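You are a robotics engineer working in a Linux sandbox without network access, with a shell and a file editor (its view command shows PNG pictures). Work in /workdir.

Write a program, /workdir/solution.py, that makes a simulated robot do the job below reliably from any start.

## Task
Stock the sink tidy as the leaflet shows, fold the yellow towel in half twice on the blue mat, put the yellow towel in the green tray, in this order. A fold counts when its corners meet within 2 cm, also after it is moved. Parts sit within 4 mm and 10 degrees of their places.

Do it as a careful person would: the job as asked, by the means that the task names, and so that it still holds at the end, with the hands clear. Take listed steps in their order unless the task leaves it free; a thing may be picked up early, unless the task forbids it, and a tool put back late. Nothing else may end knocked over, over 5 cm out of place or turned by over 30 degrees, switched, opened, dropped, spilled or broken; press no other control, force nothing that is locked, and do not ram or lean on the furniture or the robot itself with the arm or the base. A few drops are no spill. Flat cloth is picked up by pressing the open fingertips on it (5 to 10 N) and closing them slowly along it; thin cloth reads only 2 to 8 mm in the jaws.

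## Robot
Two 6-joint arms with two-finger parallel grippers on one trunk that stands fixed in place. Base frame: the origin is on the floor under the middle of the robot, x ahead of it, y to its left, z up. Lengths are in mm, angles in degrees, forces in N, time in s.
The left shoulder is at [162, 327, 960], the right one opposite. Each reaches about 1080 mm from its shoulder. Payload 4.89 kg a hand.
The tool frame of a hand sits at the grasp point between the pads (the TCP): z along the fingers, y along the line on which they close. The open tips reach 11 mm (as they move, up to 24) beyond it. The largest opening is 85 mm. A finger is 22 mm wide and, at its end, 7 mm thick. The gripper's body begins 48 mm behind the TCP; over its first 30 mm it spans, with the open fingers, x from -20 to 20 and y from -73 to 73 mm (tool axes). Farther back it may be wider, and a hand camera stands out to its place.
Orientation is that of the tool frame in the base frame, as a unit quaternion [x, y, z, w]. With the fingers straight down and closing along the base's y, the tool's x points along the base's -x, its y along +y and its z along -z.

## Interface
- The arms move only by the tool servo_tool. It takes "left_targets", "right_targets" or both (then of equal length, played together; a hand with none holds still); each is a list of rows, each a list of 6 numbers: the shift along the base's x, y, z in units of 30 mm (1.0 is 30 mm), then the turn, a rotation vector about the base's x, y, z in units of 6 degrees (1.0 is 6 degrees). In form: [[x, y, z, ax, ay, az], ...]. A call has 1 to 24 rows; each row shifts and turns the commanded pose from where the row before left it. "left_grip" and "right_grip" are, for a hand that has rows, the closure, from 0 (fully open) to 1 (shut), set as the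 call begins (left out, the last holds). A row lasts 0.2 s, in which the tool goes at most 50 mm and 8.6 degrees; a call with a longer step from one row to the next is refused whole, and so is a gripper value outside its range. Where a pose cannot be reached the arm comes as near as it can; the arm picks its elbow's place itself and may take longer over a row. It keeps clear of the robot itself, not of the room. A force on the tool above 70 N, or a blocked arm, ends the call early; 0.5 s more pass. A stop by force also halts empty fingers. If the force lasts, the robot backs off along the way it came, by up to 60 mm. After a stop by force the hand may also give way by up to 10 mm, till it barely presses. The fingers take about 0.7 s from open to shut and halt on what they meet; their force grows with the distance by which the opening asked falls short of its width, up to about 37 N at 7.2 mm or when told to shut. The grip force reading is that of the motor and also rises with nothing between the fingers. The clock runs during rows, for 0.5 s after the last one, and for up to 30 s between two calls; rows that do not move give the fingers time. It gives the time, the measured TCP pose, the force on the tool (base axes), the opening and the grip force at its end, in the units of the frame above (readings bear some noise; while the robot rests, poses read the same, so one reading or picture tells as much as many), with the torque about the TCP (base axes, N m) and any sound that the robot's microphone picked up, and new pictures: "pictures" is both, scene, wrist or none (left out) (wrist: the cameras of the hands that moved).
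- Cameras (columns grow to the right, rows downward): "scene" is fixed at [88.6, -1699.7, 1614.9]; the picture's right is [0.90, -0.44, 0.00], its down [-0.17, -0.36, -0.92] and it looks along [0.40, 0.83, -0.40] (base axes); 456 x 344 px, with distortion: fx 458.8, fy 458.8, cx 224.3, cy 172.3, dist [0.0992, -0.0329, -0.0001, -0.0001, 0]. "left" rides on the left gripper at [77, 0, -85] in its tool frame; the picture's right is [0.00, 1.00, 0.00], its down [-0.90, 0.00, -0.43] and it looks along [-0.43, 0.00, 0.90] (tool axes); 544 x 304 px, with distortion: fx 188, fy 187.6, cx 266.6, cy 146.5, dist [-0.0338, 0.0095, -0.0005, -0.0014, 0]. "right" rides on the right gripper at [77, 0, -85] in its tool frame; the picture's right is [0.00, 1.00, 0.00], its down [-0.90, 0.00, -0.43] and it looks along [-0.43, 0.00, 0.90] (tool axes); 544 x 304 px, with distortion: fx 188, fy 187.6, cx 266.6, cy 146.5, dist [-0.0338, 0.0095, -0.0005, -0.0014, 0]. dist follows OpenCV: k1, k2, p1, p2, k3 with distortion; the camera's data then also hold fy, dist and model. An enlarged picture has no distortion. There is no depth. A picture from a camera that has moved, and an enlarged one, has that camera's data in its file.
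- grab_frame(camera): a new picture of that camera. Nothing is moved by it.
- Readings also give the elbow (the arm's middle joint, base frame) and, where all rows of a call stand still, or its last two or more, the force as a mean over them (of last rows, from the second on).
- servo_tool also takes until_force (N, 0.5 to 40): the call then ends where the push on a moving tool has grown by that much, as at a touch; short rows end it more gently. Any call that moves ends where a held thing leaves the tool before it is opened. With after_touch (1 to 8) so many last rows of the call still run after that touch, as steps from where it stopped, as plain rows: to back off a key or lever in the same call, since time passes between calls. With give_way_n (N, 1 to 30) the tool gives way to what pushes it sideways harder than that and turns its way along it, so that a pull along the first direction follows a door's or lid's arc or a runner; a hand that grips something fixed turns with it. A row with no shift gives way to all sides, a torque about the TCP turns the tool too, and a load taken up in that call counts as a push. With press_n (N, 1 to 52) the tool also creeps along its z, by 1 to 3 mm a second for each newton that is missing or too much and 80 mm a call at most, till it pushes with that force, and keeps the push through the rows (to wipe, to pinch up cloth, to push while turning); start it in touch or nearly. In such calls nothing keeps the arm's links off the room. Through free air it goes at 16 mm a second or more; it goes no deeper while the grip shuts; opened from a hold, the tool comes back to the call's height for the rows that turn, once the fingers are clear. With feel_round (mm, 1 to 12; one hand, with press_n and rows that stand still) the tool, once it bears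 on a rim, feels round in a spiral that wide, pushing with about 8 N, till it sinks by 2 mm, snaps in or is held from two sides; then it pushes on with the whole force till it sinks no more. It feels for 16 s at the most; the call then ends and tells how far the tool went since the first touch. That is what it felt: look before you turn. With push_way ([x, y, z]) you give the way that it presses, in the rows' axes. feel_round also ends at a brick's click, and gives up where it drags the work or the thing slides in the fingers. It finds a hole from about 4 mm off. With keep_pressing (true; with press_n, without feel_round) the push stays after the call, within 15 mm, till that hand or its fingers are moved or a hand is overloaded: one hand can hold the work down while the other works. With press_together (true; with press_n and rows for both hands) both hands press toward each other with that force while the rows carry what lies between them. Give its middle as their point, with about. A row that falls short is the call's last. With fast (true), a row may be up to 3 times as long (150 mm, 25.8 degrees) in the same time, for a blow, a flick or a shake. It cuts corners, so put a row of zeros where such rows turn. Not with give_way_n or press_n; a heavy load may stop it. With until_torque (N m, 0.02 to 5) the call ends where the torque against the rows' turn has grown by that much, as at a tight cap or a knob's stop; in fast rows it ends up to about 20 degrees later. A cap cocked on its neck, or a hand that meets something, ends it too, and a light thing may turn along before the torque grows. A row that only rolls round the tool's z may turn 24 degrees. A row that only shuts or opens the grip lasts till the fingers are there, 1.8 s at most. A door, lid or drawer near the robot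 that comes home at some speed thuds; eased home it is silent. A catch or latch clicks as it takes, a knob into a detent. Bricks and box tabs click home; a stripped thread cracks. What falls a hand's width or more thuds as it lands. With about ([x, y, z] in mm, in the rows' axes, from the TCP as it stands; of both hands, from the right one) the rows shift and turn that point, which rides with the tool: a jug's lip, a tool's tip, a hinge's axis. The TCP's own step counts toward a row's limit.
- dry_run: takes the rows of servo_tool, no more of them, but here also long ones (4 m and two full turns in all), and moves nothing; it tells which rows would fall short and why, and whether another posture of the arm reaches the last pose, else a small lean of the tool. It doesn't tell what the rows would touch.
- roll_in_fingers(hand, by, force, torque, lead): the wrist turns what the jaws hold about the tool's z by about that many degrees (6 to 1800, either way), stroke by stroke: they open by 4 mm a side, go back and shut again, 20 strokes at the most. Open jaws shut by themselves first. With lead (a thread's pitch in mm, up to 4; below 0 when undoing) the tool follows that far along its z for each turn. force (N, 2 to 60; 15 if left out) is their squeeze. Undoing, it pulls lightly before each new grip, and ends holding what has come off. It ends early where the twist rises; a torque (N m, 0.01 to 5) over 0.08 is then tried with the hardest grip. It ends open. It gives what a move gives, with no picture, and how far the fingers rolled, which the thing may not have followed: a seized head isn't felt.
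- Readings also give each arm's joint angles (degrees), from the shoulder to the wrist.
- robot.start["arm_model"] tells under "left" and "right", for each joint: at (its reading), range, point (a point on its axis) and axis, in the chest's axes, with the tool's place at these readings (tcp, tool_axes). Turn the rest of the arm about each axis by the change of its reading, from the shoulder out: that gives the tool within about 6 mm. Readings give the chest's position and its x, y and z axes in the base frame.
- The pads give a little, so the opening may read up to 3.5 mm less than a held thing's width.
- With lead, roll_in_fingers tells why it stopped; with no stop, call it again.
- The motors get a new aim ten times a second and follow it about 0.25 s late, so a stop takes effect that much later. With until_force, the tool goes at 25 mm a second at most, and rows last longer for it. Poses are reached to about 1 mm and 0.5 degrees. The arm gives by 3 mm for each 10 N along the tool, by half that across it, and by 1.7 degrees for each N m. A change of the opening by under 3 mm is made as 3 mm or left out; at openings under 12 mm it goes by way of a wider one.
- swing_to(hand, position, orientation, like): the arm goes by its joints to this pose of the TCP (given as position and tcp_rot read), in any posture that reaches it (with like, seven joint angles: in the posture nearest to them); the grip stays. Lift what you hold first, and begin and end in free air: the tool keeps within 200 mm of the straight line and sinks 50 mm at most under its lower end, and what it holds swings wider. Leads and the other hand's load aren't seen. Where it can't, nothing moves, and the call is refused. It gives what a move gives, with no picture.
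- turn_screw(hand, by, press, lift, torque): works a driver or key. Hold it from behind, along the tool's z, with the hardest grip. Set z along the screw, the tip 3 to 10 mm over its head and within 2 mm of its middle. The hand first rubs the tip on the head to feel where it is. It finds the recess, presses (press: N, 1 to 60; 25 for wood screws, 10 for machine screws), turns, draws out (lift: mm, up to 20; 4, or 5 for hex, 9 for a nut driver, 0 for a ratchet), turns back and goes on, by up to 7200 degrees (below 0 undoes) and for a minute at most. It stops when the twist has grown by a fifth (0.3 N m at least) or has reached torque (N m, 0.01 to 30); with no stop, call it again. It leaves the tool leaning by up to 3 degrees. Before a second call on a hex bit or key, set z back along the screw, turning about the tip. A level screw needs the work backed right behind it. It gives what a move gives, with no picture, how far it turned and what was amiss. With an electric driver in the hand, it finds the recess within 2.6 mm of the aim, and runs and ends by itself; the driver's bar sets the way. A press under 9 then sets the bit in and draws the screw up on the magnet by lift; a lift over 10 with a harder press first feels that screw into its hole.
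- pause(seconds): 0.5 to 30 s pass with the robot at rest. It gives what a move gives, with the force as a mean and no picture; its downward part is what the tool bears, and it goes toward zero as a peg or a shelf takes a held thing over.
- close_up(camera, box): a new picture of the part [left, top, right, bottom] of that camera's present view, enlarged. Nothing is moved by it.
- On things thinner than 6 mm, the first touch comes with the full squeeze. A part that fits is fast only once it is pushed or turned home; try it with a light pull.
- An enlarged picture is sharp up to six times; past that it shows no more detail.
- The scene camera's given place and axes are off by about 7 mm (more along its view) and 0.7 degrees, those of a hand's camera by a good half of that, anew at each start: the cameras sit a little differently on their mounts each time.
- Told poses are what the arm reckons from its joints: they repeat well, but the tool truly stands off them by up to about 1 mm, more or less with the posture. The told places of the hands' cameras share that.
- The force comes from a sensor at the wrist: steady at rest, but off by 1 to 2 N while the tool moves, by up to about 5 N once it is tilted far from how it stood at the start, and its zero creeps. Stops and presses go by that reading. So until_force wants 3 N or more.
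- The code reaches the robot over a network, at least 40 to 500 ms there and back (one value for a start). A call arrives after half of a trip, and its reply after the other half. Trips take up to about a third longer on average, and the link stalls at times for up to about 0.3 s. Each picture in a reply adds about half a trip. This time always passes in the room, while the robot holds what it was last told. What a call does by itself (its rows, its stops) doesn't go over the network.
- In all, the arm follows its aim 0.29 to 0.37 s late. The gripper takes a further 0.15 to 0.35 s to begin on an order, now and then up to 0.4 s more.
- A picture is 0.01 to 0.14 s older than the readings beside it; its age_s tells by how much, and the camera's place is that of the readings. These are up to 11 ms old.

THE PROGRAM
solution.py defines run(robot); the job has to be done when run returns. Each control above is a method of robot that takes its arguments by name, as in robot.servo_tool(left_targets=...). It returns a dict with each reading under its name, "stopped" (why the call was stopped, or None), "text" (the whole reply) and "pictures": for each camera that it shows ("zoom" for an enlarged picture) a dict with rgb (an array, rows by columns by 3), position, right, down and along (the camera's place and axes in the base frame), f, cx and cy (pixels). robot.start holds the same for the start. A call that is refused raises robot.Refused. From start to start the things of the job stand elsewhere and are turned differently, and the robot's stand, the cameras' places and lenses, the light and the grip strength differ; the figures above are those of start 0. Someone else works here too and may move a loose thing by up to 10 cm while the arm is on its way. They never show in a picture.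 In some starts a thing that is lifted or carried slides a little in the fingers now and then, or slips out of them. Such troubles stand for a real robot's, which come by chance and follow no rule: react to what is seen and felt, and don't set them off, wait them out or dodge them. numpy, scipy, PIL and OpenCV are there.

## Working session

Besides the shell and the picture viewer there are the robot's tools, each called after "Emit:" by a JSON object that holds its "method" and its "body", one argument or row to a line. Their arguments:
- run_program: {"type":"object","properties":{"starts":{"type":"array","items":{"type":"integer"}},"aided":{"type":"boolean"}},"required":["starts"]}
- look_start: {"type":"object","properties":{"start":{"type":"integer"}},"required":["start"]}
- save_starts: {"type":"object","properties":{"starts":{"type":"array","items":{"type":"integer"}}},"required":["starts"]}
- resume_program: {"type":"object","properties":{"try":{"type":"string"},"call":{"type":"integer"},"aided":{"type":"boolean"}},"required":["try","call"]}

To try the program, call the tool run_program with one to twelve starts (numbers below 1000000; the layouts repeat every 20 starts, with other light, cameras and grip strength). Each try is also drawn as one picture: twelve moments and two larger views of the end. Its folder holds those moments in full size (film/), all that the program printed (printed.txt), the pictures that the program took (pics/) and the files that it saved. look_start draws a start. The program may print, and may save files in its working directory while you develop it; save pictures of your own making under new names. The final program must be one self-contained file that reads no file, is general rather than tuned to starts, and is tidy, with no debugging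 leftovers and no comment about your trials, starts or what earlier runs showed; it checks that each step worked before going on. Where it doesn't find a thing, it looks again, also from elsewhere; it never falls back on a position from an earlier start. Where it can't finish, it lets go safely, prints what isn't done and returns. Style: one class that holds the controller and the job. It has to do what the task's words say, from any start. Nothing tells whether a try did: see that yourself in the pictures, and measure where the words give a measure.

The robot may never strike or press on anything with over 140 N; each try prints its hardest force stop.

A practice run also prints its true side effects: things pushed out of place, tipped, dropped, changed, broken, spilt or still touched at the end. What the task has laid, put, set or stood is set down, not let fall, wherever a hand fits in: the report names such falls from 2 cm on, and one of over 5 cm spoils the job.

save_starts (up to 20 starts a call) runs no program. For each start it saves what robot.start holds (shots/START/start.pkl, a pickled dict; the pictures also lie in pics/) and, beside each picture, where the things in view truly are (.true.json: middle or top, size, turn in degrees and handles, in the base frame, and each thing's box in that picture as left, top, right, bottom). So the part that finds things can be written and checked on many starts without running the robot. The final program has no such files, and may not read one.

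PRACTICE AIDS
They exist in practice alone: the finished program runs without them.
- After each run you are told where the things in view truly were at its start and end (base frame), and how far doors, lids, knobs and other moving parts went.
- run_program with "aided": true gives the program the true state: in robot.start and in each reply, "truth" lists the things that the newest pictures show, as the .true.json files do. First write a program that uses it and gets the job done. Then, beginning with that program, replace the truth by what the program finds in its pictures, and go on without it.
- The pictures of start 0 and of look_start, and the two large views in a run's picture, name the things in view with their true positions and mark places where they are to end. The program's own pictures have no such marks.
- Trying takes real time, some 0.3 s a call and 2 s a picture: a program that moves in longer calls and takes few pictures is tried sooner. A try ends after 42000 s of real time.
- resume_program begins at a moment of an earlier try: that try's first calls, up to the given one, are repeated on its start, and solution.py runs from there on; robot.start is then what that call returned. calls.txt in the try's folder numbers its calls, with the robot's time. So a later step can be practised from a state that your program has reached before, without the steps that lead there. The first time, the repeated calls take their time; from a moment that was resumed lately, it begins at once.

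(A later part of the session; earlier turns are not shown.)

```bash
cd /workdir; sed -n 268,510p src/cloth.py
```

```text
        def best(middle, half, picture):
            return next((place for score, place in self.find_corners(picture, middle, half)
                         if score > 0.7 and abs(grip(place)[hand][2] - self.azimuth(hand, place)) < 170), None)

        for _ in range(5):
            self.hover(grip(corner), HEM)
            seen = best(corner[:2], 70, self.look_down(hand, corner[:2], 75))
            if seen is None:
                self.follow([{hand: (self.where(hand) + [0, 0, 130, 0, 0, 0], None)}], rest=1)
                corner = best(corner[:2], 190, self.look_down(hand, corner[:2], 190))
                if corner is None:
                    break
            elif self.pinch(grip(seen), HEM):
                return
            else:
                self.let_go([hand], 40)
        raise Trouble("no corner of the towel could be taken")

    def straddle(self, hand, tip, other):
        """Sets the open jaws round a narrow tip of the towel, leaning clear of the other hand's pose. Returns the
        yaw that turns the tip's root towards the other hand in the hang, or None."""
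        yaw = self.near_turn(tip[1], self.azimuth(hand, tip[0]), 180)
        self.travel(hand, self.options(hand, self.pose(tip[0], TABLE + 80, yaw))[0][0], 38)
        tip = self.find_tip(hand, tip[0], -self.heading(tip[1]), 30, 30)
        if tip is None:
            return None
        yaw, way = self.near_turn(tip[1], yaw, 180), self.heading(tip[1])
        pitches = np.arange(-40, 41, 4.0)
        point = tip[0] + 8 * way
        poses = np.array([self.pose(point, TABLE + 1.5 + 11 * abs(np.sin(np.radians(pitch))), yaw, pitch * way) for pitch in pitches])
        apart = self.apart(*((poses, other[None]) if hand == "left" else (other[None], poses)), 38)
        goal = poses[np.argmin(np.abs(pitches) + 4 * np.maximum(0, [[22], [10], [10]] - np.array([apart, *self.room(hand, poses, 38)])).sum(0))]
        self.must(self.move({hand: [goal + [0, 0, 60, 0, 0, 0]]}, gap=38))
        self.must(self.move({hand: [goal + [0, 0, 15, 0, 0, 0], goal]}, step=16))
        return yaw + self.near_turn(self.bearing(self.back) - tip[1], 0) - 45

    def stretch(self, hand, shift):
        """Parts the hands till the edge between them is taut. Returns how far apart they are."""
        self.move({hand: [self.where(hand) + [*shift, 0, 0, 0, 0]]}, step=4.4, until_force=3.5)
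        return np.linalg.norm((self.where("left") - self.where("right"))[:2]) * self.holds(HANDS)

    def lay_forward(self, poses, sag={}):
        """Lowers the hanging towel from these poses and trails it towards the robot, so that its other end lies
        flat. Piles up the rest. Some hands may sag."""
        sagging = {hand: q - [0, 0, sag.get(hand, 0), 0, 0, 0] for hand, q in poses.items()}
        depth = np.mean([self.depth(q) for q in poses.values()])
        self.glide(sagging, -self.back, [(0, 417)], step=30, rest=1)
        self.glide(sagging, -self.back, [(0, 400), (24, 381), (90, 346), (245, 240)], step=30)
        self.glide(poses, -self.back, [(depth - 55, 150), (depth - 72, 24)], step=36)
        self.let_go(poses, way=-self.back)

    def spread_out(self):
        """Hangs the towel from two corners and lays it down towards the robot."""
        near, far = self.near, OTHER[self.near]
        final = self.near_turn(self.bearing(self.aside), 85 - 20 * SIDE[far], 180)
        middle, sag = self.spot(200), 45
        self.look_over(near, middle, 300)
        corners = self.find_corners(self.look_down(near, middle, 280), middle, 290)
        if not corners:
            raise Trouble("no corner of the towel was seen")
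        best = corners[0][1]
        tips = [tip for tip in self.tips_of(self.find_outlines(near, middle, 280, True)[0], 30)
                if np.linalg.norm(tip[0] - best[:2]) > 100 and tip[2] > 40 and self.distance(np.r_[tip[0], 0]) > 40]
        other = self.options(far, self.pose(best, TABLE, self.corner_grip(far, best, final)[far][2]))[0][0]
        second = self.straddle(near, tips[0], other) if tips else None
        if second is None:
            raise Trouble("no second tip of the towel was seen")
        self.take_first(far, best, final)
        self.jaws([near], 0)
        if not self.holds(HANDS):
            self.let_go(HANDS)
            raise Trouble("the towel's tip was not gripped")

        def abreast(depth, span, height):
            return {far: self.over(depth, -span / 2, height, final), near: self.over(depth, span / 2, height, second)}

        lifted = {hand: self.where(hand) + [0, 0, 70, 0, 0, 0] for hand in HANDS}
        turning = {hand: (q + abreast(220, 210, 270)[hand][0]) / 2 for hand, q in lifted.items()}
        apart = turning[far][:2] - turning[near][:2]
        for hand, sign in ((far, 1), (near, -1)):
            turning[hand][:2] += sign * (200 * self.unit(apart) - apart) / 2
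        self.follow([*({hand: (q, None) for hand, q in poses.items()} for poses in (lifted, turning)), abreast(220, 210, 270),
                     abreast(DEPTH, 225, 420)], step=36, rest=1)
        span = self.stretch(near, 78 * self.aside)
        if not 246 < span < 300:
            raise Trouble("the hands do not hold a short edge of the towel")
        self.lay_forward({hand: q for hand, (q, _) in abreast(DEPTH, np.sqrt((span - 6) ** 2 - sag ** 2), 0).items()}, {near: sag})

    @staticmethod
    def square_corner(rim, way, side):
        """Where those edges of an outline meet that face `way` and `side`, and how far it strays from a square
        corner there."""
        if not len(rim):
            return np.zeros(2), np.inf
        axes = np.array([way, side])
        rim = rim @ axes.T
        tip = rim[np.argmax(rim.sum(1))]
        runs = [rim[(np.abs(tip[1 - k] - rim[:, 1 - k] - 33) < 19) & (rim[:, k] > tip[k] - 28), k] for k in (0, 1)]
        if min(map(len, runs)) < 12:
            return np.linalg.solve(axes, tip), np.inf
        corner = np.array([np.median(run) for run in runs])
        return np.linalg.solve(axes, corner), max(np.linalg.norm(corner - tip), *(np.ptp(np.percentile(run, [10, 90])) for run in runs))

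    def find_end(self, hand, near, way, side, reach):
        """The towel's corner within reach of a spot, as square_corner gives it, or None."""
        corner, flaw = self.square_corner(self.find_outlines(hand, near, reach + 60)[0], way, side)
        return (corner, flaw) if flaw < np.inf and np.linalg.norm(corner - near) < reach + 5 else None

    def sight_ends(self, ends, way, reach=40):
        """Has each hand's camera find its end {hand: point} of an edge that faces `way`, as find_end does."""
        middle, _, out = self.facing(ends, way)
        return {hand: self.find_end(hand, point, out, self.unit(point - middle), reach) for hand, point in ends.items()}

    def facing(self, ends, way):
        """The middle of an edge, its length, and the way that it faces."""
        across = self.left_of(self.unit(ends["left"] - ends["right"]))
        return sum(ends.values()) / 2, np.linalg.norm(ends["left"] - ends["right"]), across * np.sign(across @ way)

    def find_quad(self, hand, middle, slant=0.0):
        """Sights the lying towel from above. Returns its outline, its corners, keyed by (1 for the back or -1,
        1 for the left or -1), and their flaws."""
        self.look_over(hand, middle, 260)
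        rim = self.find_outlines(hand, middle, 240)[0]
        if len(rim) < 200:
            raise Trouble("the towel is not where it was")
        back = self.heading(self.near_turn(cv2.minAreaRect(rim.astype(np.float32))[2], self.bearing(self.back) + slant, 90))
        seen = {(i, j): self.square_corner(rim, i * back, j * self.left_of(back)) for i in (1, -1) for j in (1, -1)}
        return rim, *({key: corner[k] for key, corner in seen.items()} for k in (0, 1))

    def check_fold(self, corners, width):
        """Makes sure, by the folded towel's outline and by the white lines of its top layer, that the layers end together."""
        corner, left, back = corners[-1, -1], corners[1, 1] - corners[1, -1], corners[1, -1] - corners[-1, -1]
        margins = self.margin(corner, corner + 0.6 * left, self.unit(back)), self.margin(corner, corner + back, self.unit(left))
        if max(*np.abs(margins), abs(np.linalg.norm(left) - width) - 5, abs(np.linalg.norm(back) - HALF - 7) - 8) > 21:
            raise Trouble("the corners of the folded towel do not meet")

    def by_hand(self, left, right):
        """The ends of an edge, the left one first, given to the hands."""
        return dict(zip(HANDS, (left, right) if self.aside @ [-1, 1] > 0 else (right, left)))

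    def edge(self, depth, slant=0.0):
        """The ends of a short edge across the lane."""
        half = WIDTH / 2 * self.heading(self.bearing(self.aside) + slant)
        return self.by_hand(self.spot(depth) + half, self.spot(depth) - half)

    def take_edge(self, ends, way, width=0, inset=-5):
        """Pinches the towel near the ends of its edge that faces `way`, from so far inside. Returns a function that
        gives the hands' poses on the mat at another, opposite edge, so wide, and the way that this one faces."""
        def grips(yaws):
            middle, _, out = self.facing(ends, way)
            spots = {hand: point - inset * out + np.outer(np.arange(18, 50, 4), self.unit(middle - point)) for hand, point in ends.items()}
            return {hand: (row[np.argmax(np.minimum(self.distance(np.c_[row - 24 * out, np.full(8, TABLE + 20)]), 24))], -out,
                           self.near_turn(self.bearing(out) + 90, yaws[hand], 180)) for hand, row in spots.items()}

        def place(target):
            goal, _, faces = self.facing(target, -out)
            turn = self.near_turn(self.bearing(-faces) - self.bearing(out), 0)
            sides = {hand: (q[:2] - middle) @ self.left_of(out) for hand, q in now.items()}
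            return {hand: self.pose(goal + self.left_of(-faces) * (sides[hand] + np.sign(sides[hand]) * slack / 2), TABLE, q[3] + turn,
                                    self.heading(q[3] + turn) * (q[4:] @ self.heading(q[3]))) for hand, q in now.items()}, faces

        for _ in range(3):
            yaws = self.hover(grips(dict.fromkeys(HANDS, 0)), HEM, flip=True)
            ends = {hand: end[0] if end else ends[hand] for hand, end in self.sight_ends(ends, way).items()}
            if self.pinch(grips(yaws), HEM):
                (middle, length, out), now = self.facing(ends, way), {hand: self.where(hand) for hand in HANDS}
                slack = np.clip(width - length, 1, 10)
                self.glide({hand: np.r_[q[:2], TABLE, q[3:]] for hand, q in now.items()}, -out, [(5, 50)], step=24)
                return place
            self.let_go(HANDS, way=way)
        raise Trouble("the towel's edge was not gripped at both ends")

    def land(self, poses, way, inset, lofty=None):
        """Brings the held edge down on the one that faces `way`, lets go and strokes its curl out, over any rim. A hand
        on a lofty pile strokes higher, or it would drag the towel along."""
        def clear(hand, ahead, up):
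            q = poses[hand] + [*way * ahead, up + 9 * (hand == lofty), 0, 0, 0]
            balls, radii, _ = self.arm(hand, q + np.outer(np.arange(0, 40, 2), [0, 0, 1, 0, 0, 0]), 28)
            return q + [0, 0, 2 * np.argmax((self.distance(balls[:, [0, 4]]) - radii[0]).min(1) > -2), 0, 0, 0], None

        self.glide(poses, way, [(-inset - 8, 27), (-inset, 13)], step=16, rest=1)
        self.jaws(poses, 28)
        stroke = (2 - inset, 13), (-20, 13), (-4, 13), (6, 50), (6, 90)
        self.must(self.follow([{hand: clear(hand, *place) for hand in poses} for place in stroke], step=15, gap=28))

    def draw_up(self, poses, way, length):
        """Hangs the held towel down before the table, and draws it up over the edge till its lower end lies flat
        at these poses."""
        brink = np.mean([self.depth(q) for q in poses.values()]) - BRINK
        clear = max(self.depth(q) for q in poses.values()) + 70
        self.glide(poses, way, [(clear - 150, 260), (clear - 50, 375), (clear, 380)], step=36, rest=3)
        self.glide(poses, way, [(clear, 290), (clear - 60, 275), (brink - 135, 235), (brink - 220, 160), (brink - 268, 70),
                                (-length, 45)], step=30)

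    def shove(self, hand, start, end):
        """Slides the folded towel to the front. One open finger glides on the mat from one point to another, against
        the closed edge; the other hovers over the cloth and keeps it from arching."""
        opening = 70
        wish = self.pose(start - self.back * opening / 2, TABLE - 2, self.bearing(self.aside), -self.back * self.tilt(8, opening))
        first = self.fit({hand: (wish, self.aside)}, opening, True)[hand]
        first[2] += 11 * abs(np.sin(np.radians(first[4:] @ self.aside)))
        last = first + [*(end - start), 0, 0, 0, 0]
        self.travel(hand, first + [0, 0, 50, 0, 0, 0], opening, TABLE + 70)
        self.must(self.move({hand: [first + [0, 0, 12, 0, 0, 0], first]}, step=16))
        self.must(self.move({hand: [first, first, last]}, step=8, rest=1, press_n=4, push_way=[0, 0, -1]))
        self.must(self.move({hand: [last + [*(4 * self.back), up, 0, 0, 0] for up in (8, 70)]}, step=24))

    def jut_out(self, hand, middle, side, width, jut):
        """Slides the folded towel by its back edge till its front corner on that side juts out so far over the table's
        edge. Returns its corners; those at the front that droop or are unclear are reckoned from the back ones."""
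        slant, goal = SLANT, BRINK - jut + HALF - 9
        for attempt in range(5):
            rim, corners, flaws = self.find_quad(hand, middle, slant)
            if not attempt:
                self.check_fold(corners, width)
            middle, edge = sum(corners.values()) / 4, corners[1, -side] - corners[1, side]
            slant = self.near_turn(self.bearing(edge) - self.bearing(self.aside), 0, 180)
            for j in (1, -1):
                if flaws[-1, j] > 12 or self.depth(corners[-1, j]) < BRINK:
                    corners[-1, j] = corners[1, j] - HALF * self.heading(self.bearing(self.back) + slant)
            lack = self.depth(corners[-1, side]) - BRINK + jut
            if lack < 5:
                return corners
            room = self.distance(np.c_[np.linspace(corners[-1, side], corners[1, side], 9), np.zeros(9)]).min()
            turn = np.clip((8 - side * slant) / 20, 0, 1)
            point = corners[1, side] + edge / 2 + turn * (27 * self.unit(edge) - edge / 2)
            way = side * self.aside * np.clip((room - 10) / lack, -0.3, 0.4 * turn) - self.back
            start = rim[np.argmin(np.linalg.norm(rim - point, axis=1))] - 12 * way
            goal -= min(lack, 12) * (attempt > 0)
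            self.shove(hand, start, start + way * max(self.depth(start) - goal, 20))
            middle -= lack / 2 * self.back
        raise Trouble("the towel could not be slid to the table's edge")

    def scoop_poses(self, corner, spot, bearing, yaw, opening):
        """The way of the open fingers, pointing along a bearing, under a corner that juts out over the table's edge:
        the lower one rises close by that edge, and stops where the jaws will shut on `spot`."""
        (cos, sin), inward = self.heading(SCOOP), self.heading(bearing)
        half, short, oblique = opening / 2, 13 * (opening / 85) ** 2, inward @ self.aside
        catch = corner + 17 * np.sign((spot - corner) @ self.aside) * self.aside
        catch += self.back * (BRINK - 4.5 - 11 * abs(oblique) - self.depth(catch)) + inward * (half * cos + short * sin)
        away, low = catch - 36 * inward - 8 * self.back, 15 - 0.79 * opening
        swept = catch + self.back * min(0, (spot - catch) @ self.back)
```

```bash
cd /workdir; cat dev6.py; ls runs | tail -15; cat runs/070_start421/printed.txt | tail -20
```

```text
"""cloth logging harness: uses truth only for printing"""
from dev5 import *
from cloth import *
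from devlib import index
class CLog(Log):
    C=None
    def wf(s,p):
        p=np.atleast_2d(p); d=p[:,:2]-s.spot(0); return np.c_[d@s.back,d@s.aside,p[:,2:3]-741]
    def corners(s):
        t=[t for t in s.truth or [] if t['name']=='yellow towel']
        if t: s.C=np.array(t[0]['own_corners']); s.op=t[0]['lies_open']; return s.C
    def peek(s,tag,p=None,half=230):
        if p is None: im=s.robot.grab_frame(camera='scene')['pictures']['scene']
        else:
            S=s.robot.start['pictures'].get('scene') or s.robot.grab_frame(camera='scene')['pictures']['scene']; u=s.project(S,np.array(p,float)); r=half*S['f']/np.linalg.norm(np.array(p)-S['position'])
            b=np.clip([u[0]-r,u[1]-r,u[0]+r,u[1]+r],0,[455,343,455,343]); im=s.robot.close_up(camera='scene',box=[int(x) for x in b])['pictures']['zoom']
        s.k+=1; cv2.imwrite(f'{s.k:03d}_{tag}.png',im['rgb'][:,:,::-1]); c=s.corners()
        if c is not None: s.say('PEEK',tag,I(s.wf(c)),s.op)
        return c
    def intool(s,h,c):
        q=s.where(h); return I(s.rotation(q).inv().apply(c-q[:3]))
    def find_corners(s,p,m,half):
        r=super().find_corners(p,m,half); c=s.corners(); o=[]
        for sc,pl in r[:3]:
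            if c is None: o.append((round(float(sc),2),)); continue
            d=np.linalg.norm(c[:,:2]-pl[:2],axis=1); i=d.argmin(); o.append((round(float(sc),2),f'c{i}',round(d[i]),int(c[i,2]-741),I(pl[2:]-s.bearing(s.back))))
        s.say('CORN',sys._getframe(1).f_code.co_name,o,'c2',c is not None and I(s.wf(c[2])[0])); return r
    def servo(s,**o):
        r=super().servo(**o)
        if 'press_n' in o:
            L=sys._getframe(2).f_locals
            s.say('   press',r['t'],[R1([s.where(h)[2]-TABLE,s.where(h)[4:]@L['grips'][h][1],r[h+'_finger_gap'],r[h+'_ft_force'][2],L['imbalance'](h)]) for h in L['grips']] if 'imbalance' in L else '')
        return r
    def pinch(s,grips,stages):
        r=super().pinch(grips,stages); s.say('PINCH',stages,{h[0]:(I(s.wf(s.where(h))[0]),I(s.where(h)[3:]),s.state[h+'_finger_gap']) for h in grips},'t',s.state['t'],'call',s.calls); return r
    def held(s,c,hands): return [(h[0],int(i),s.intool(h,c[i])) for h in hands for i in range(4) if np.linalg.norm(c[i]-s.where(h)[:3])<45]
    def glide(s,poses,way,path,**k):
        super().glide(poses,way,path,**k); who=sys._getframe(1).f_code.co_name
        if who=='lay_forward' and path==[(0,417)] or who=='put_in_tray' and path[0][0]<0:
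            c=s.peek(who+('_hang' if path[-1][1]>100 else '_down'),[*s.spot(50),780] if len(poses)>1 else s.where(next(iter(poses)))[:3]-[0,0,60],300 if len(poses)>1 else 200); s.say('HELD',c is not None and s.held(c,poses),'t',s.state['t'],'call',s.calls)
    def find_end(s,hand,near,way,side,reach):
        r=super().find_end(hand,near,way,side,reach); c=s.corners(); f=sys._getframe(1)
        while f.f_code.co_name in('sight_ends','<dictcomp>'): f=f.f_back
        p=near if r is None else r[0]
        s.say('END',f.f_code.co_name,hand[0],r is not None and (I(s.wf(p)[0]),round(r[1])),c is not None and [(i,I(s.wf(c[i])[0]-[*s.wf(p)[0],0])) for i in range(4) if np.linalg.norm(c[i,:2]-p)<60 and c[i,2]<775]); return r

    def find_tip(s,hand,near,way,reach=40,chord=22):
        r=super().find_tip(hand,near,way,reach,chord); c=s.corners(); who=sys._getframe(1).f_code.co_name; who=sys._getframe(2).f_code.co_name if who=='sight_ends' else who
        p=near if r is None else r[0]
        s.say('TIP',who,hand[0],r is not None and (I(s.wf(p)[0]),round(s.near_turn(r[1]-s.bearing(s.back),0)),round(r[2])),c is not None and [(i,I(s.wf(c[i])[0]-[*s.wf(p)[0],0])) for i in range(4) if np.linalg.norm(c[i,:2]-p)<60 and c[i,2]<785]); return r

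    def stretch(s,hand,shift):
        f0=[s.state[h+'_ft_force'] for h in HANDS]; r=super().stretch(hand,shift); f1=[s.state[h+'_ft_force'] for h in HANDS]; c=s.peek('taut',(s.where('left')+s.where('right'))[:3]/2-[0,0,190])
        s.say('TAUT',round(r),R1((np.array(f1)-f0)[:,:2]@s.unit(shift)),c is not None and [(int(i),s.intool(h,c[i])) for h in HANDS for i in [np.linalg.norm(c-s.where(h)[:3],axis=1).argmin()]]); return r

    def find_outlines(s,hand,middle,reach,whole=False):
        o=super().find_outlines(hand,middle,reach,whole); c=s.corners(); who=sys._getframe(1).f_code.co_name
        if c is not None and who not in('find_tip','find_end','sight_tail','<listcomp>'):
            D=lambda i,j: round(np.linalg.norm(c[i]-c[j]))
            s.say('SHEET',who,I(s.wf(c)),s.op,'d12,d03',D(1,2),D(0,3),'spread',max(D(i,j) for i in range(4) for j in range(4)),'t',s.state['t'],'call',s.calls)
        return o
    def lies_at(s,hand,spot):
        r=super().lies_at(hand,spot); c=s.corners(); s.say('LIES',r,{h[0]:s.state[h+'_finger_gap'] for h in HANDS},c is not None and I(s.wf(c)),'t',s.state['t'],'call',s.calls); return r
    def find_tray(s,hand):
        b=s.blocks['green tray']; super().find_tray(hand); a=s.blocks['green tray']; t=s.T.get('linen tray')
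        s.say('TRAY',[(I(x[0]-t['top'][:2]),round((x[1]-t['yaw'])%180-90,1),I(x[2])) for x in (b,a)] if t else (b,a))
    def shot(s,tag,h):
        rot,tcp=s.tool(h); z=Sight.look(s,h,rot.apply([(55,80,60),(55,-80,60),(-10,70,-15),(-10,-70,-15)])+tcp)
        s.k+=1; cv2.imwrite(f'{s.k:03d}_{tag}.png',z['rgb'][::-1,::-1,::-1]); c=s.corners()
        s.say('SHOT',tag,c is not None and I(s.wf(c)),c is not None and s.held(c,[h]),s.state[h+'_finger_gap'],I(s.wf(s.where(h))[0]),'t',s.state['t'],'call',s.calls)
    def scoop(s,hand,*a):
        try: return super().scoop(hand,*a)
        finally: s.shot('scoop',hand)
    def lay_off(s):
        s.peek('layoff'); s.say('LAYOFF',traceback.format_exc()[-200:].replace('\n',' ')); super().lay_off()
    def find_brink(s,p):
        o=s.spot(0); super().find_brink(p); s.say('BRINK',R1(o),R1(s.spot(0)),round(s.bearing(s.back),1),round(float(s.ct),2))
    def find_quad(s,*a):
        r=super().find_quad(*a); s.say('QUAD',sys._getframe(1).f_code.co_name,[I([*s.wf(p)[0],min(r[2][k],99)]) for k,p in r[1].items()]); return r
    def find_lane(s,*c):
        super().find_lane(*c); s.say('LANE',I(s.spot(140)))
    def sight_tail(s,tail,way):
        r=super().sight_tail(tail,way); c=s.corners()
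        s.say('TAIL',{h[0]:I(s.wf(p)[0]) for h,p in r[0].items()},round(min(r[1],99),1),'ahead',[round((r[0][h]-tail[h])@way) for h in HANDS],c is not None and I(s.wf(c[:2]))); return r
067_start418
068_start416
069_start416
070_start420
070_start421
070_start423
070_start425
070_start427
070_start428
070_start431
070_start433
070_start435
070_start436
070_start437
070_start439
Trying again: the block slipped out of the fingers.
Trying again: forced.
Trying again: no second tip of the towel was seen.
Trying again: no second tip of the towel was seen.
Trying again: no second tip of the towel was seen.
FAIL Trouble('the towel is not folded')
```

```bash
cd /workdir; sed -n 245,268p src/cloth.py; for r in 421 427 439; do echo == $r; grep -n -E "LAYOFF|PINCH|HELD|SHEET|QUAD|END " runs/070_start$r/log.txt | awk '/LAYOFF/{f++} f==1' | cut -c1-260 | head -16; done
```

```text
        for hand in sorted(poses, key=lambda hand: np.linalg.norm((self.where(hand) - poses[hand])[:2])):
            self.travel(hand, poses[hand], opening)
        return {hand: q[3] for hand, q in poses.items()}

    def glide(self, poses, way, path, **options):
        """Moves the hands together through places (ahead along `way`, up) counted from these poses."""
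        self.must(self.follow([{hand: (q + [*way * ahead, up, 0, 0, 0], None) for hand, q in poses.items()} for ahead, up in path], **options))
        if not self.holds(poses):
            raise Trouble("the towel slipped out of the fingers")

    def corner_grip(self, hand, corner, final):
        """The grip on a flat corner after which the edge in the jaws' line points to the mat's front once the
        hand's yaw is `final`."""
        second, arm = (corner[2] + corner[3]) / 2 + 45, corner[:2] - [60, 420 * SIDE[hand]]
        skew = np.clip(self.near_turn(self.bearing(arm) + 90 - second, 0, 180), -15, 15) * np.clip(np.linalg.norm(arm) / 50 - 18, 0, 1)
        inward = self.heading(second + skew)
        yaw = self.near_turn(final + second + skew - self.bearing(-self.back), self.azimuth(hand, corner))
        return {hand: (corner[:2] + (14 + skew / 3) * self.heading(corner[2]) - (5 + abs(skew) / 5) * inward, inward, yaw)}

    def take_first(self, hand, corner, final):
        """Pinches a flat corner of the lying towel."""
        def grip(corner):
            return self.corner_grip(hand, corner, final)

== 421
220:LAYOFF _twice     s.force=False; s.find_quad('right',s.spot(60,20),SLANT); raise Trouble('forced')                                                              ^^^^^^^^^^^^^^^^^^^^^^^ motion.Trouble: forced 
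223:SHEET find_quad [[-46, 147, -14], [8, -143, 5], [8, -143, 10], [-45, 137, -11]] 0.51 d12,d03 5 10 spread 296 t 289.6 call 154
224:QUAD unfold [[151, 188, 1], [213, -106, 1], [-50, 144, 11], [9, -148, 3]]
229:END take_edge l ([-51, 106], 12) [(0, [5, -1, -14]), (3, [6, -11, -11])]
231:END take_edge r ([7, -187], 3) [(1, [2, 2, 5]), (2, [2, 2, 10])]
244:PINCH (1, 42) {'l': ([52, 107, 2], [-79, 3, 1], 6.1), 'r': ([103, -150, 2], [-79, 3, 1], 2.5)} t 315.4 call 170
248:HELD [] t 320.3 call 173
256:SHEET find_quad [[59, 152, 3], [78, 24, 0], [47, -145, 0], [26, 123, 0]] 0.28 d12,d03 172 44 spread 297 t 335.9 call 180
257:QUAD flatten [[112, 153, 8], [109, -168, 11], [-8, 142, 28], [39, -169, 6]]
263:SHEET spread_out [[59, 152, 3], [78, 24, 0], [47, -145, 0], [26, 123, 0]] 0.28 d12,d03 172 44 spread 297 t 343.7 call 184
== 427
214:LAYOFF _twice     s.force=False; s.find_quad('right',s.spot(60,20),SLANT); raise Trouble('forced')                                                              ^^^^^^^^^^^^^^^^^^^^^^^ motion.Trouble: forced 
217:SHEET find_quad [[-48, 149, -10], [8, -141, 6], [7, -142, 9], [-43, 138, -6]] 0.51 d12,d03 3 13 spread 297 t 256.5 call 153
218:QUAD unfold [[152, 189, 2], [211, -104, 2], [-48, 149, 6], [7, -144, 3]]
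223:END take_edge l ([-49, 108], 6) [(0, [2, -1, -10]), (3, [7, -12, -6])]
225:END take_edge r ([7, -185], 3) [(1, [2, 2, 6]), (2, [1, 1, 9])]
238:PINCH (1, 42) {'l': ([54, 108, 3], [-79, 3, 0], 3.6), 'r': ([102, -148, 2], [-79, 3, 0], 3.6)} t 280.8 call 169
242:HELD [] t 285.5 call 172
250:SHEET find_quad [[77, 184, 1], [84, -25, 0], [63, -147, 1], [34, 121, 15]] 0.28 d12,d03 124 77 spread 331 t 300.4 call 179
251:QUAD flatten [[128, 153, 25], [87, -163, 28], [28, 180, 25], [-11, -109, 12]]
257:SHEET spread_out [[77, 184, 1], [84, -25, 0], [63, -147, 1], [34, 121, 15]] 0.28 d12,d03 124 77 spread 331 t 308.0 call 183
== 439
203:LAYOFF _twice     s.force=False; s.find_quad('right',s.spot(60,20),SLANT); raise Trouble('forced')                                                              ^^^^^^^^^^^^^^^^^^^^^^^ motion.Trouble: forced 
206:SHEET find_quad [[-45, 147, -11], [7, -144, 4], [9, -147, 6], [-46, 133, -6]] 0.52 d12,d03 4 15 spread 299 t 257.0 call 144
207:QUAD unfold [[151, 186, 3], [211, -108, 2], [-53, 145, 11], [8, -149, 2]]
212:END take_edge l ([-53, 110], 12) [(0, [8, 1, -11]), (3, [7, -13, -6])]
214:END take_edge r ([7, -186], 2) [(1, [0, 6, 4]), (2, [2, 3, 6])]
227:PINCH (1, 42) {'l': ([50, 111, 3], [-78, 4, 1], 3.0), 'r': ([102, -148, 2], [-78, 3, 1], 6.1)} t 282.7 call 160
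231:HELD [] t 288.2 call 163
239:SHEET find_quad [[37, 152, 1], [17, -140, 5], [15, -147, 7], [31, 137, 1]] 0.22 d12,d03 8 16 spread 300 t 303.1 call 170
240:QUAD flatten [[112, 146, 2], [100, -166, 29], [28, 151, 10], [14, -150, 6]]
246:SHEET spread_out [[37, 152, 1], [17, -140, 5], [15, -147, 7], [31, 137, 1]] 0.22 d12,d03 8 16 spread 300 t 310.9 call 174
```

```bash
cd /workdir; ls runs/070_start421/*.png | xargs -n1 basename | tr '\n' ' '; ls runs/070_start421/pics | wc -l; cat src/motion.py
```

```text
033_taut.png 034_lay_forward_hang.png 041_layoff.png 045_lay_forward_hang.png 049_layoff.png 053_layoff.png 057_layoff.png 058_end.png film.png 122
import numpy as np
from scipy.spatial.transform import Rotation as Rot

HANDS = ("left", "right")
SIDE = {"left": 1, "right": -1}
OTHER = {"left": "right", "right": "left"}
TABLE = 740.0
TIP = 24.0
DOWN = Rot.from_quat([0, 1, 0, 0])
STILL = [[0.0] * 6]
UP = np.array([0.0, 0.0, 1.0])


class Trouble(Exception):
    """A step did not go as planned."""


class Motion:
    # A pose is [x, y, z, yaw, lean x, lean y]: the place of the shut fingertips, the turn of the hand about
    # the vertical, and the angles by which the fingers point away from straight down.

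    @staticmethod
    def heading(angle):
        return np.array([np.cos(np.radians(angle)), np.sin(np.radians(angle))])

    @staticmethod
    def bearing(v):
        return float(np.degrees(np.arctan2(v[1], v[0])))

    @staticmethod
    def near_turn(angle, near, period=360):
        return near + (angle - near + period / 2) % period - period / 2

    @staticmethod
    def unit(v):
        return np.asarray(v, float) / np.linalg.norm(v)

    @staticmethod
    def left_of(way):
        return np.array([-way[1], way[0]])

    @staticmethod
    def pose(xy, z, yaw=0.0, lean=(0.0, 0.0)):
        return np.array([xy[0], xy[1], z, yaw, lean[0], lean[1]], float)

    @staticmethod
    def rotation(q):
        q = np.asarray(q)
        zero = np.zeros_like(q[..., 3])
        lean = Rot.from_rotvec(np.stack([q[..., 5], -q[..., 4], zero], -1), degrees=True)
        return lean * Rot.from_rotvec(np.stack([zero, zero, q[..., 3]], -1), degrees=True) * DOWN

    def posed(self, point, rot, rough):
        """The pose with this place and rotation, and a yaw near `rough`."""
        z = rot.apply(UP)
        lean = z[:2] / max(1e-9, np.hypot(*z[:2])) * np.degrees(np.arccos(np.clip(-z[2], -1, 1)))
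        yaw = (self.rotation([0, 0, 0, 0, *lean]) * DOWN.inv()).inv() * rot * DOWN.inv()
        return np.r_[point, self.near_turn(yaw.as_rotvec(degrees=True)[2], rough), lean]

    def tipped(self, q, lean):
        """A pose tipped over by a further lean."""
        return self.posed(q[:3], self.rotation([0, 0, 0, 0, *lean]) * DOWN.inv() * self.rotation(q), q[3])

    def tool(self, hand):
        return Rot.from_quat(self.state[hand + "_tcp_rot"]), np.array(self.state[hand + "_position"])

    def where(self, hand):
        (rot, tcp), joints = self.tool(hand), self.state[hand + "_joint angles"]
        return self.posed(tcp + TIP * rot.apply(UP), rot, (joints[6] - joints[0]) * SIDE[hand])

    def arm(self, hand, poses, gap):
        """Balls (centres, radii) that cover the arm at each pose, and how far it is from full stretch."""
        poses = np.atleast_2d(poses)
        axes = self.rotation(poses).as_matrix()
        z, side = axes[:, :, 2], SIDE[hand]
        tcp = poses[:, :3] - TIP * z
        base = np.array([60.0, 420.0 * side, 960.0])
        wrist = tcp - 242 * z
        reach = np.maximum(np.hypot(*(wrist - base)[:, :2].T), 140)
        turn = np.arctan2(*(wrist - base)[:, 1::-1].T) + side * np.arcsin(134 / reach)
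        ahead = np.c_[np.cos(turn), np.sin(turn), 0 * turn]
        across = np.cross(UP, ahead)
        inward = -side * across
        link = np.cross(z, across)
        link /= np.linalg.norm(link, axis=1)[:, None]
        joint = wrist - 100 * link - 134 * inward
        span = np.linalg.norm(joint - base, axis=1)
        along = (joint - base) / span[:, None]
        short = np.clip(span, 60, 816)
        part = (425 ** 2 - 392 ** 2 + short ** 2) / (2 * short)
        elbow = base + along * part[:, None] + np.cross(along, across) * np.sqrt(np.maximum(425 ** 2 - part ** 2, 0))[:, None]
        half = gap / 2
        body = [(0, s * y, back, r) for s in (1, -1) for y, back, r in
                ((half + 5, 5, 12), (half + 9, -20, 14), (half * 0.55 + 28, -52, 21), (32, -80, 21))]
        body += [(0, 0, -85, 34), (0, 0, -120, 40), (0, 0, -160, 42), (0, 0, -200, 42), (0, 0, -242, 44),
                 (0, 0, -265, 42), (77, 0, -95, 27), (50, 0, -115, 22)]
        body = np.array(body, float)
        balls = [tcp[:, None] + np.einsum("nij,kj->nki", axes, body[:, :3])]
        radii = list(body[:, 3])
        for start, end, count, radius in ((wrist - 120 * link, wrist - 40 * link, 3, 43),
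                                          (joint - 15 * inward, joint + 90 * inward, 3, 43),
                                          (joint, elbow, 9, 44), (elbow, elbow + 140 * inward, 3, 62),
                                          (elbow + 138 * inward, base + 138 * inward, 7, 56)):
            balls.append(start[:, None] + (end - start)[:, None] * np.linspace(0, 1, count)[:, None])
            radii += [radius] * count
        twist = np.abs(poses[:, 3] - np.degrees(turn))
        return np.concatenate(balls, 1), np.array(radii), np.minimum(817 - span, 3 * (175 - twist))

    def room(self, hand, poses, gap):
        """The least distance, at each pose, of the arm from the room's things, and from the end of its reach."""
        balls, radii, slack = self.arm(hand, poses, gap)
        balls, radii = balls[:, :-10], radii[:-10]
        free = (balls[:, :, 2] - radii - TABLE)[:, [2, 3, *range(6, len(radii))]].min(1)
        return np.minimum(free, (self.distance(balls) - radii).min(1)), slack

    def strain(self, hand, poses, gap):
        """A cost for poses that come near the room's things, or near the end of the arm's reach."""
        free, slack = self.room(hand, poses, gap)
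        return 3 * max(0, 15 - slack.min()) + 3 * max(0, 6 - free.min())

    def distance(self, points):
        """How far points are from the things on the table."""
        least = np.full(points.shape[:-1], 999.0)
        for centre, angle, size, top in self.blocks.values():
            c, s = self.heading(angle)
            d = points[..., :2] - centre
            out = np.stack([np.abs(d @ [c, s]) - size[0] / 2, np.abs(d @ [-s, c]) - size[1] / 2, points[..., 2] - top], -1)
            least = np.minimum(least, np.linalg.norm(np.maximum(out, 0), axis=-1) + np.minimum(out.max(-1), 0))
        return least

    def apart(self, left, right, gap):
        """The least distance between the arms for each pair of poses."""
        a, radii, _ = self.arm("left", left, gap)
        b = self.arm("right", right, gap)[0]
        square = (a * a).sum(-1)[:, :, None] + (b * b).sum(-1)[:, None] - 2 * a @ b.transpose(0, 2, 1)
        return (np.sqrt(np.maximum(square, 0)) - radii[:, None] - radii).min((1, 2))

    def servo(self, **order):
        self.state.update(self.robot.servo_tool(**order))
        return self.state

    def spread(self, ways, step, turn=8.2):
        """The poses, row by row, that lead the hands through their waypoints together."""
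        rows = {hand: [self.where(hand)] for hand in ways}
        for goals in zip(*ways.values()):
            count = 1.0
            for hand, goal in zip(ways, goals):
                fine = np.linspace(rows[hand][-1], goal, 9)
                rots = self.rotation(fine)
                shifts = np.linalg.norm(np.diff(fine[:, :3] - TIP * rots.apply(UP), axis=0), axis=1)
                angles = np.degrees((rots[1:] * rots[:-1].inv()).magnitude())
                count = max(count, 8 * shifts.max() / step, 8 * angles.max() / turn)
            count = int(np.ceil(count))
            for hand, goal in zip(ways, goals):
                rows[hand] += list(np.linspace(rows[hand][-1], goal, count + 1)[1:])
        return {hand: np.array(poses) for hand, poses in rows.items()}

    def move(self, ways, step=46, gap=None, rest=0, **options):
        """Leads each hand through its waypoints. Returns why the move was stopped, or None. It goes on where the
        robot only takes something to have left the fingers: the opening tells that better."""
        plan = self.spread(ways, step)
        while True:
            count = len(plan[next(iter(ways))]) - 1
            size = int(np.ceil((count + rest) / np.ceil((count + rest) / 24)))
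            order = {} if gap is None else {hand + "_grip": max(0.0, 1 - gap / 85) for hand in ways}
            for hand, poses in plan.items():
                rots = self.rotation(poses)
                shifts = np.diff(poses[:, :3] - TIP * rots.apply(UP), axis=0) / 30
                turns = (rots[1:] * rots[:-1].inv()).as_rotvec(degrees=True) / 6
                order[hand + "_targets"] = (np.c_[shifts, turns].tolist() + STILL * rest)[:size]
            stopped = self.servo(**order, **options)["stopped"]
            if stopped and "left the tool" in stopped:
                row = np.argmin(sum(np.linalg.norm(poses[:size + 1] - self.where(hand), axis=1) for hand, poses in plan.items()))
                plan = self.spread({hand: poses[min(row + 1, count):] for hand, poses in plan.items()}, step + 1)
            elif stopped:
                return stopped
            elif size < count:
                plan = {hand: poses[size:] for hand, poses in plan.items()}
            else:
                return "fell short" if max(np.linalg.norm((self.where(hand) - ways[hand][-1])[:3]) for hand in ways) > 15 else None

    def options(self, hand, q, way=None, gap=0.0, flip=False):
        """The best poses, with their costs, that lean a pose (along `way`, if one is given) or turn it by half turns
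        till it is in reach and clear."""
        outward = self.unit(q[:2] - [60, 420 * SIDE[hand]])
        way, tilts = (outward, (0, -12, 12, -24, 24)) if way is None else (way, 0)
        lean, tilt, turn = (a.ravel() for a in np.meshgrid(np.arange(-36.0, 64, 4), tilts, np.arange(-360, 361, 180) if flip else 0))
        poses = q + np.c_[np.zeros((len(lean), 3)), turn, np.outer(lean, way) + np.outer(tilt, self.left_of(way))]
        free, slack = self.room(hand, poses, gap)
        cost = np.abs(lean) + 1.3 * np.abs(tilt) + 4 * np.maximum(0, 13 - slack) + 4 * np.maximum(0, 14 - free)
        cost += flip * (np.abs(poses[:, 3]) + np.abs(poses[:, 3] - self.where(hand)[3])) / 30
        poses[:, :2] -= np.outer(np.clip(6 - slack, 0, 40), outward)
        best = np.argsort(cost)[:24]
        return poses[best], cost[best]

    def fit(self, wishes, gap=0.0, flip=False):
        """For {hand: (pose, way to lean)}: the best poses that also keep the arms apart."""
        (left, first), (right, second) = (self.options(hand, *wishes[hand], gap, flip) if hand in wishes else
                                          (self.where(hand)[None], np.zeros(1)) for hand in HANDS)
        i, j = np.indices((len(left), len(right))).reshape(2, -1)
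        k = np.argmin(first[i] + second[j] + 2 * np.maximum(0, [[10], [22]] - self.apart(left[i], right[j], gap)).sum(0))
        return {hand: q for hand, q in zip(HANDS, (left[i[k]], right[j[k]])) if hand in wishes}

    def follow(self, wishes, **options):
        """Moves through a list of wishes as fit takes them."""
        steps = [self.fit(wish, options.get("gap") or 0.0) for wish in wishes]
        return self.move({hand: [step[hand] for step in steps] for hand in steps[0]}, **options)

    def travel(self, hand, goal, gap, least=0.0):
        """Takes an empty hand to a pose: over the things on the table, clear of the other arm and no lower than `least`."""
        now, other = self.where(hand), self.where(OTHER[hand])
        home = self.unit([60, 420 * SIDE[hand]] - (now + goal)[:2] / 2)
        bow = np.array([0, 0.8, 1, 0.8, 0])
        plans = []
        for rise, wide in sorted(np.ndindex(10, 3), key=sum):
            z = max(least, min(now[2], goal[2])) + 35 * rise
            sloping = np.linspace(max(z, now[2]), max(z, goal[2]), 5)
            for heights in (sloping, sloping + 40 * bow, z):
                over = np.linspace(now, goal, 5) + 90 * wide * np.outer(bow, [*home, 0, 0, 0, 0])
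                over[:, 2] = heights
                over = [q if slack > 8 else self.options(hand, q, None, gap)[0][0] for q, slack in zip(over, self.arm(hand, over, gap)[2])]
                way = np.array([now, *over, goal])
                poses = np.linspace(way[:-1], way[1:], 10, axis=1).reshape(-1, 6)
                free, slack = self.room(hand, poses[10:-10], gap)
                pair = (poses, other[None]) if hand == "left" else (other[None], poses)
                fault = max(0, 12 - free.min()) + max(0, 10 - self.apart(*pair, gap)[1:-1].min()) + max(0, 2 - slack.min())
                plans.append((40 * fault + np.linalg.norm(np.diff(way[:, :3], axis=0), axis=1).sum(), way))
            if min(cost for cost, _ in plans) < np.abs(goal - now)[:3].sum() + 70 * (rise + wide):
                break
        way = min(plans, key=lambda plan: plan[0])[1]
        bends = np.abs(np.diff(way, 2, axis=0)).max(1) > 1e-6
        way = [q for q, before, bend in zip(way[1:], way, [*bends, True]) if bend and np.abs(q - before).max() > 1]
        self.must(self.move({hand: way or [goal]}, gap=gap, rest=1))

    @staticmethod
    def must(stopped):
        if stopped and "left the tool" not in stopped:
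            raise Trouble("a move ended early: " + stopped)

    def azimuth(self, hand, point):
        """The yaw at which the wrist is in the middle of its range."""
        return self.bearing(point[:2] - [60, 420 * SIDE[hand]]) + 8 * SIDE[hand]

    def park(self, hand):
        """Takes an empty hand out of the way; first the other one, if that has come over to its side."""
        rests = {arm: self.pose((430, 470 * SIDE[arm]), 1090) for arm in HANDS}
        if np.linalg.norm((self.where(hand) - rests[hand])[:3]) > 30:
            for arm in (OTHER[hand], hand) if self.where(OTHER[hand])[1] * SIDE[hand] > 100 else (hand,):
                self.travel(arm, rests[arm], self.state[arm + "_finger_gap"])

    def laden(self, hand):
        return self.state[hand + "_finger_gap"] > 0.5 and self.state[hand + "_grasp_force"] > 3

    def jaws(self, hands, gap, rows=1):
        order = {hand + "_targets": STILL * rows for hand in hands}
        self.servo(**order, **{hand + "_grip": max(0.0, 1 - gap / 85) for hand in hands})
```

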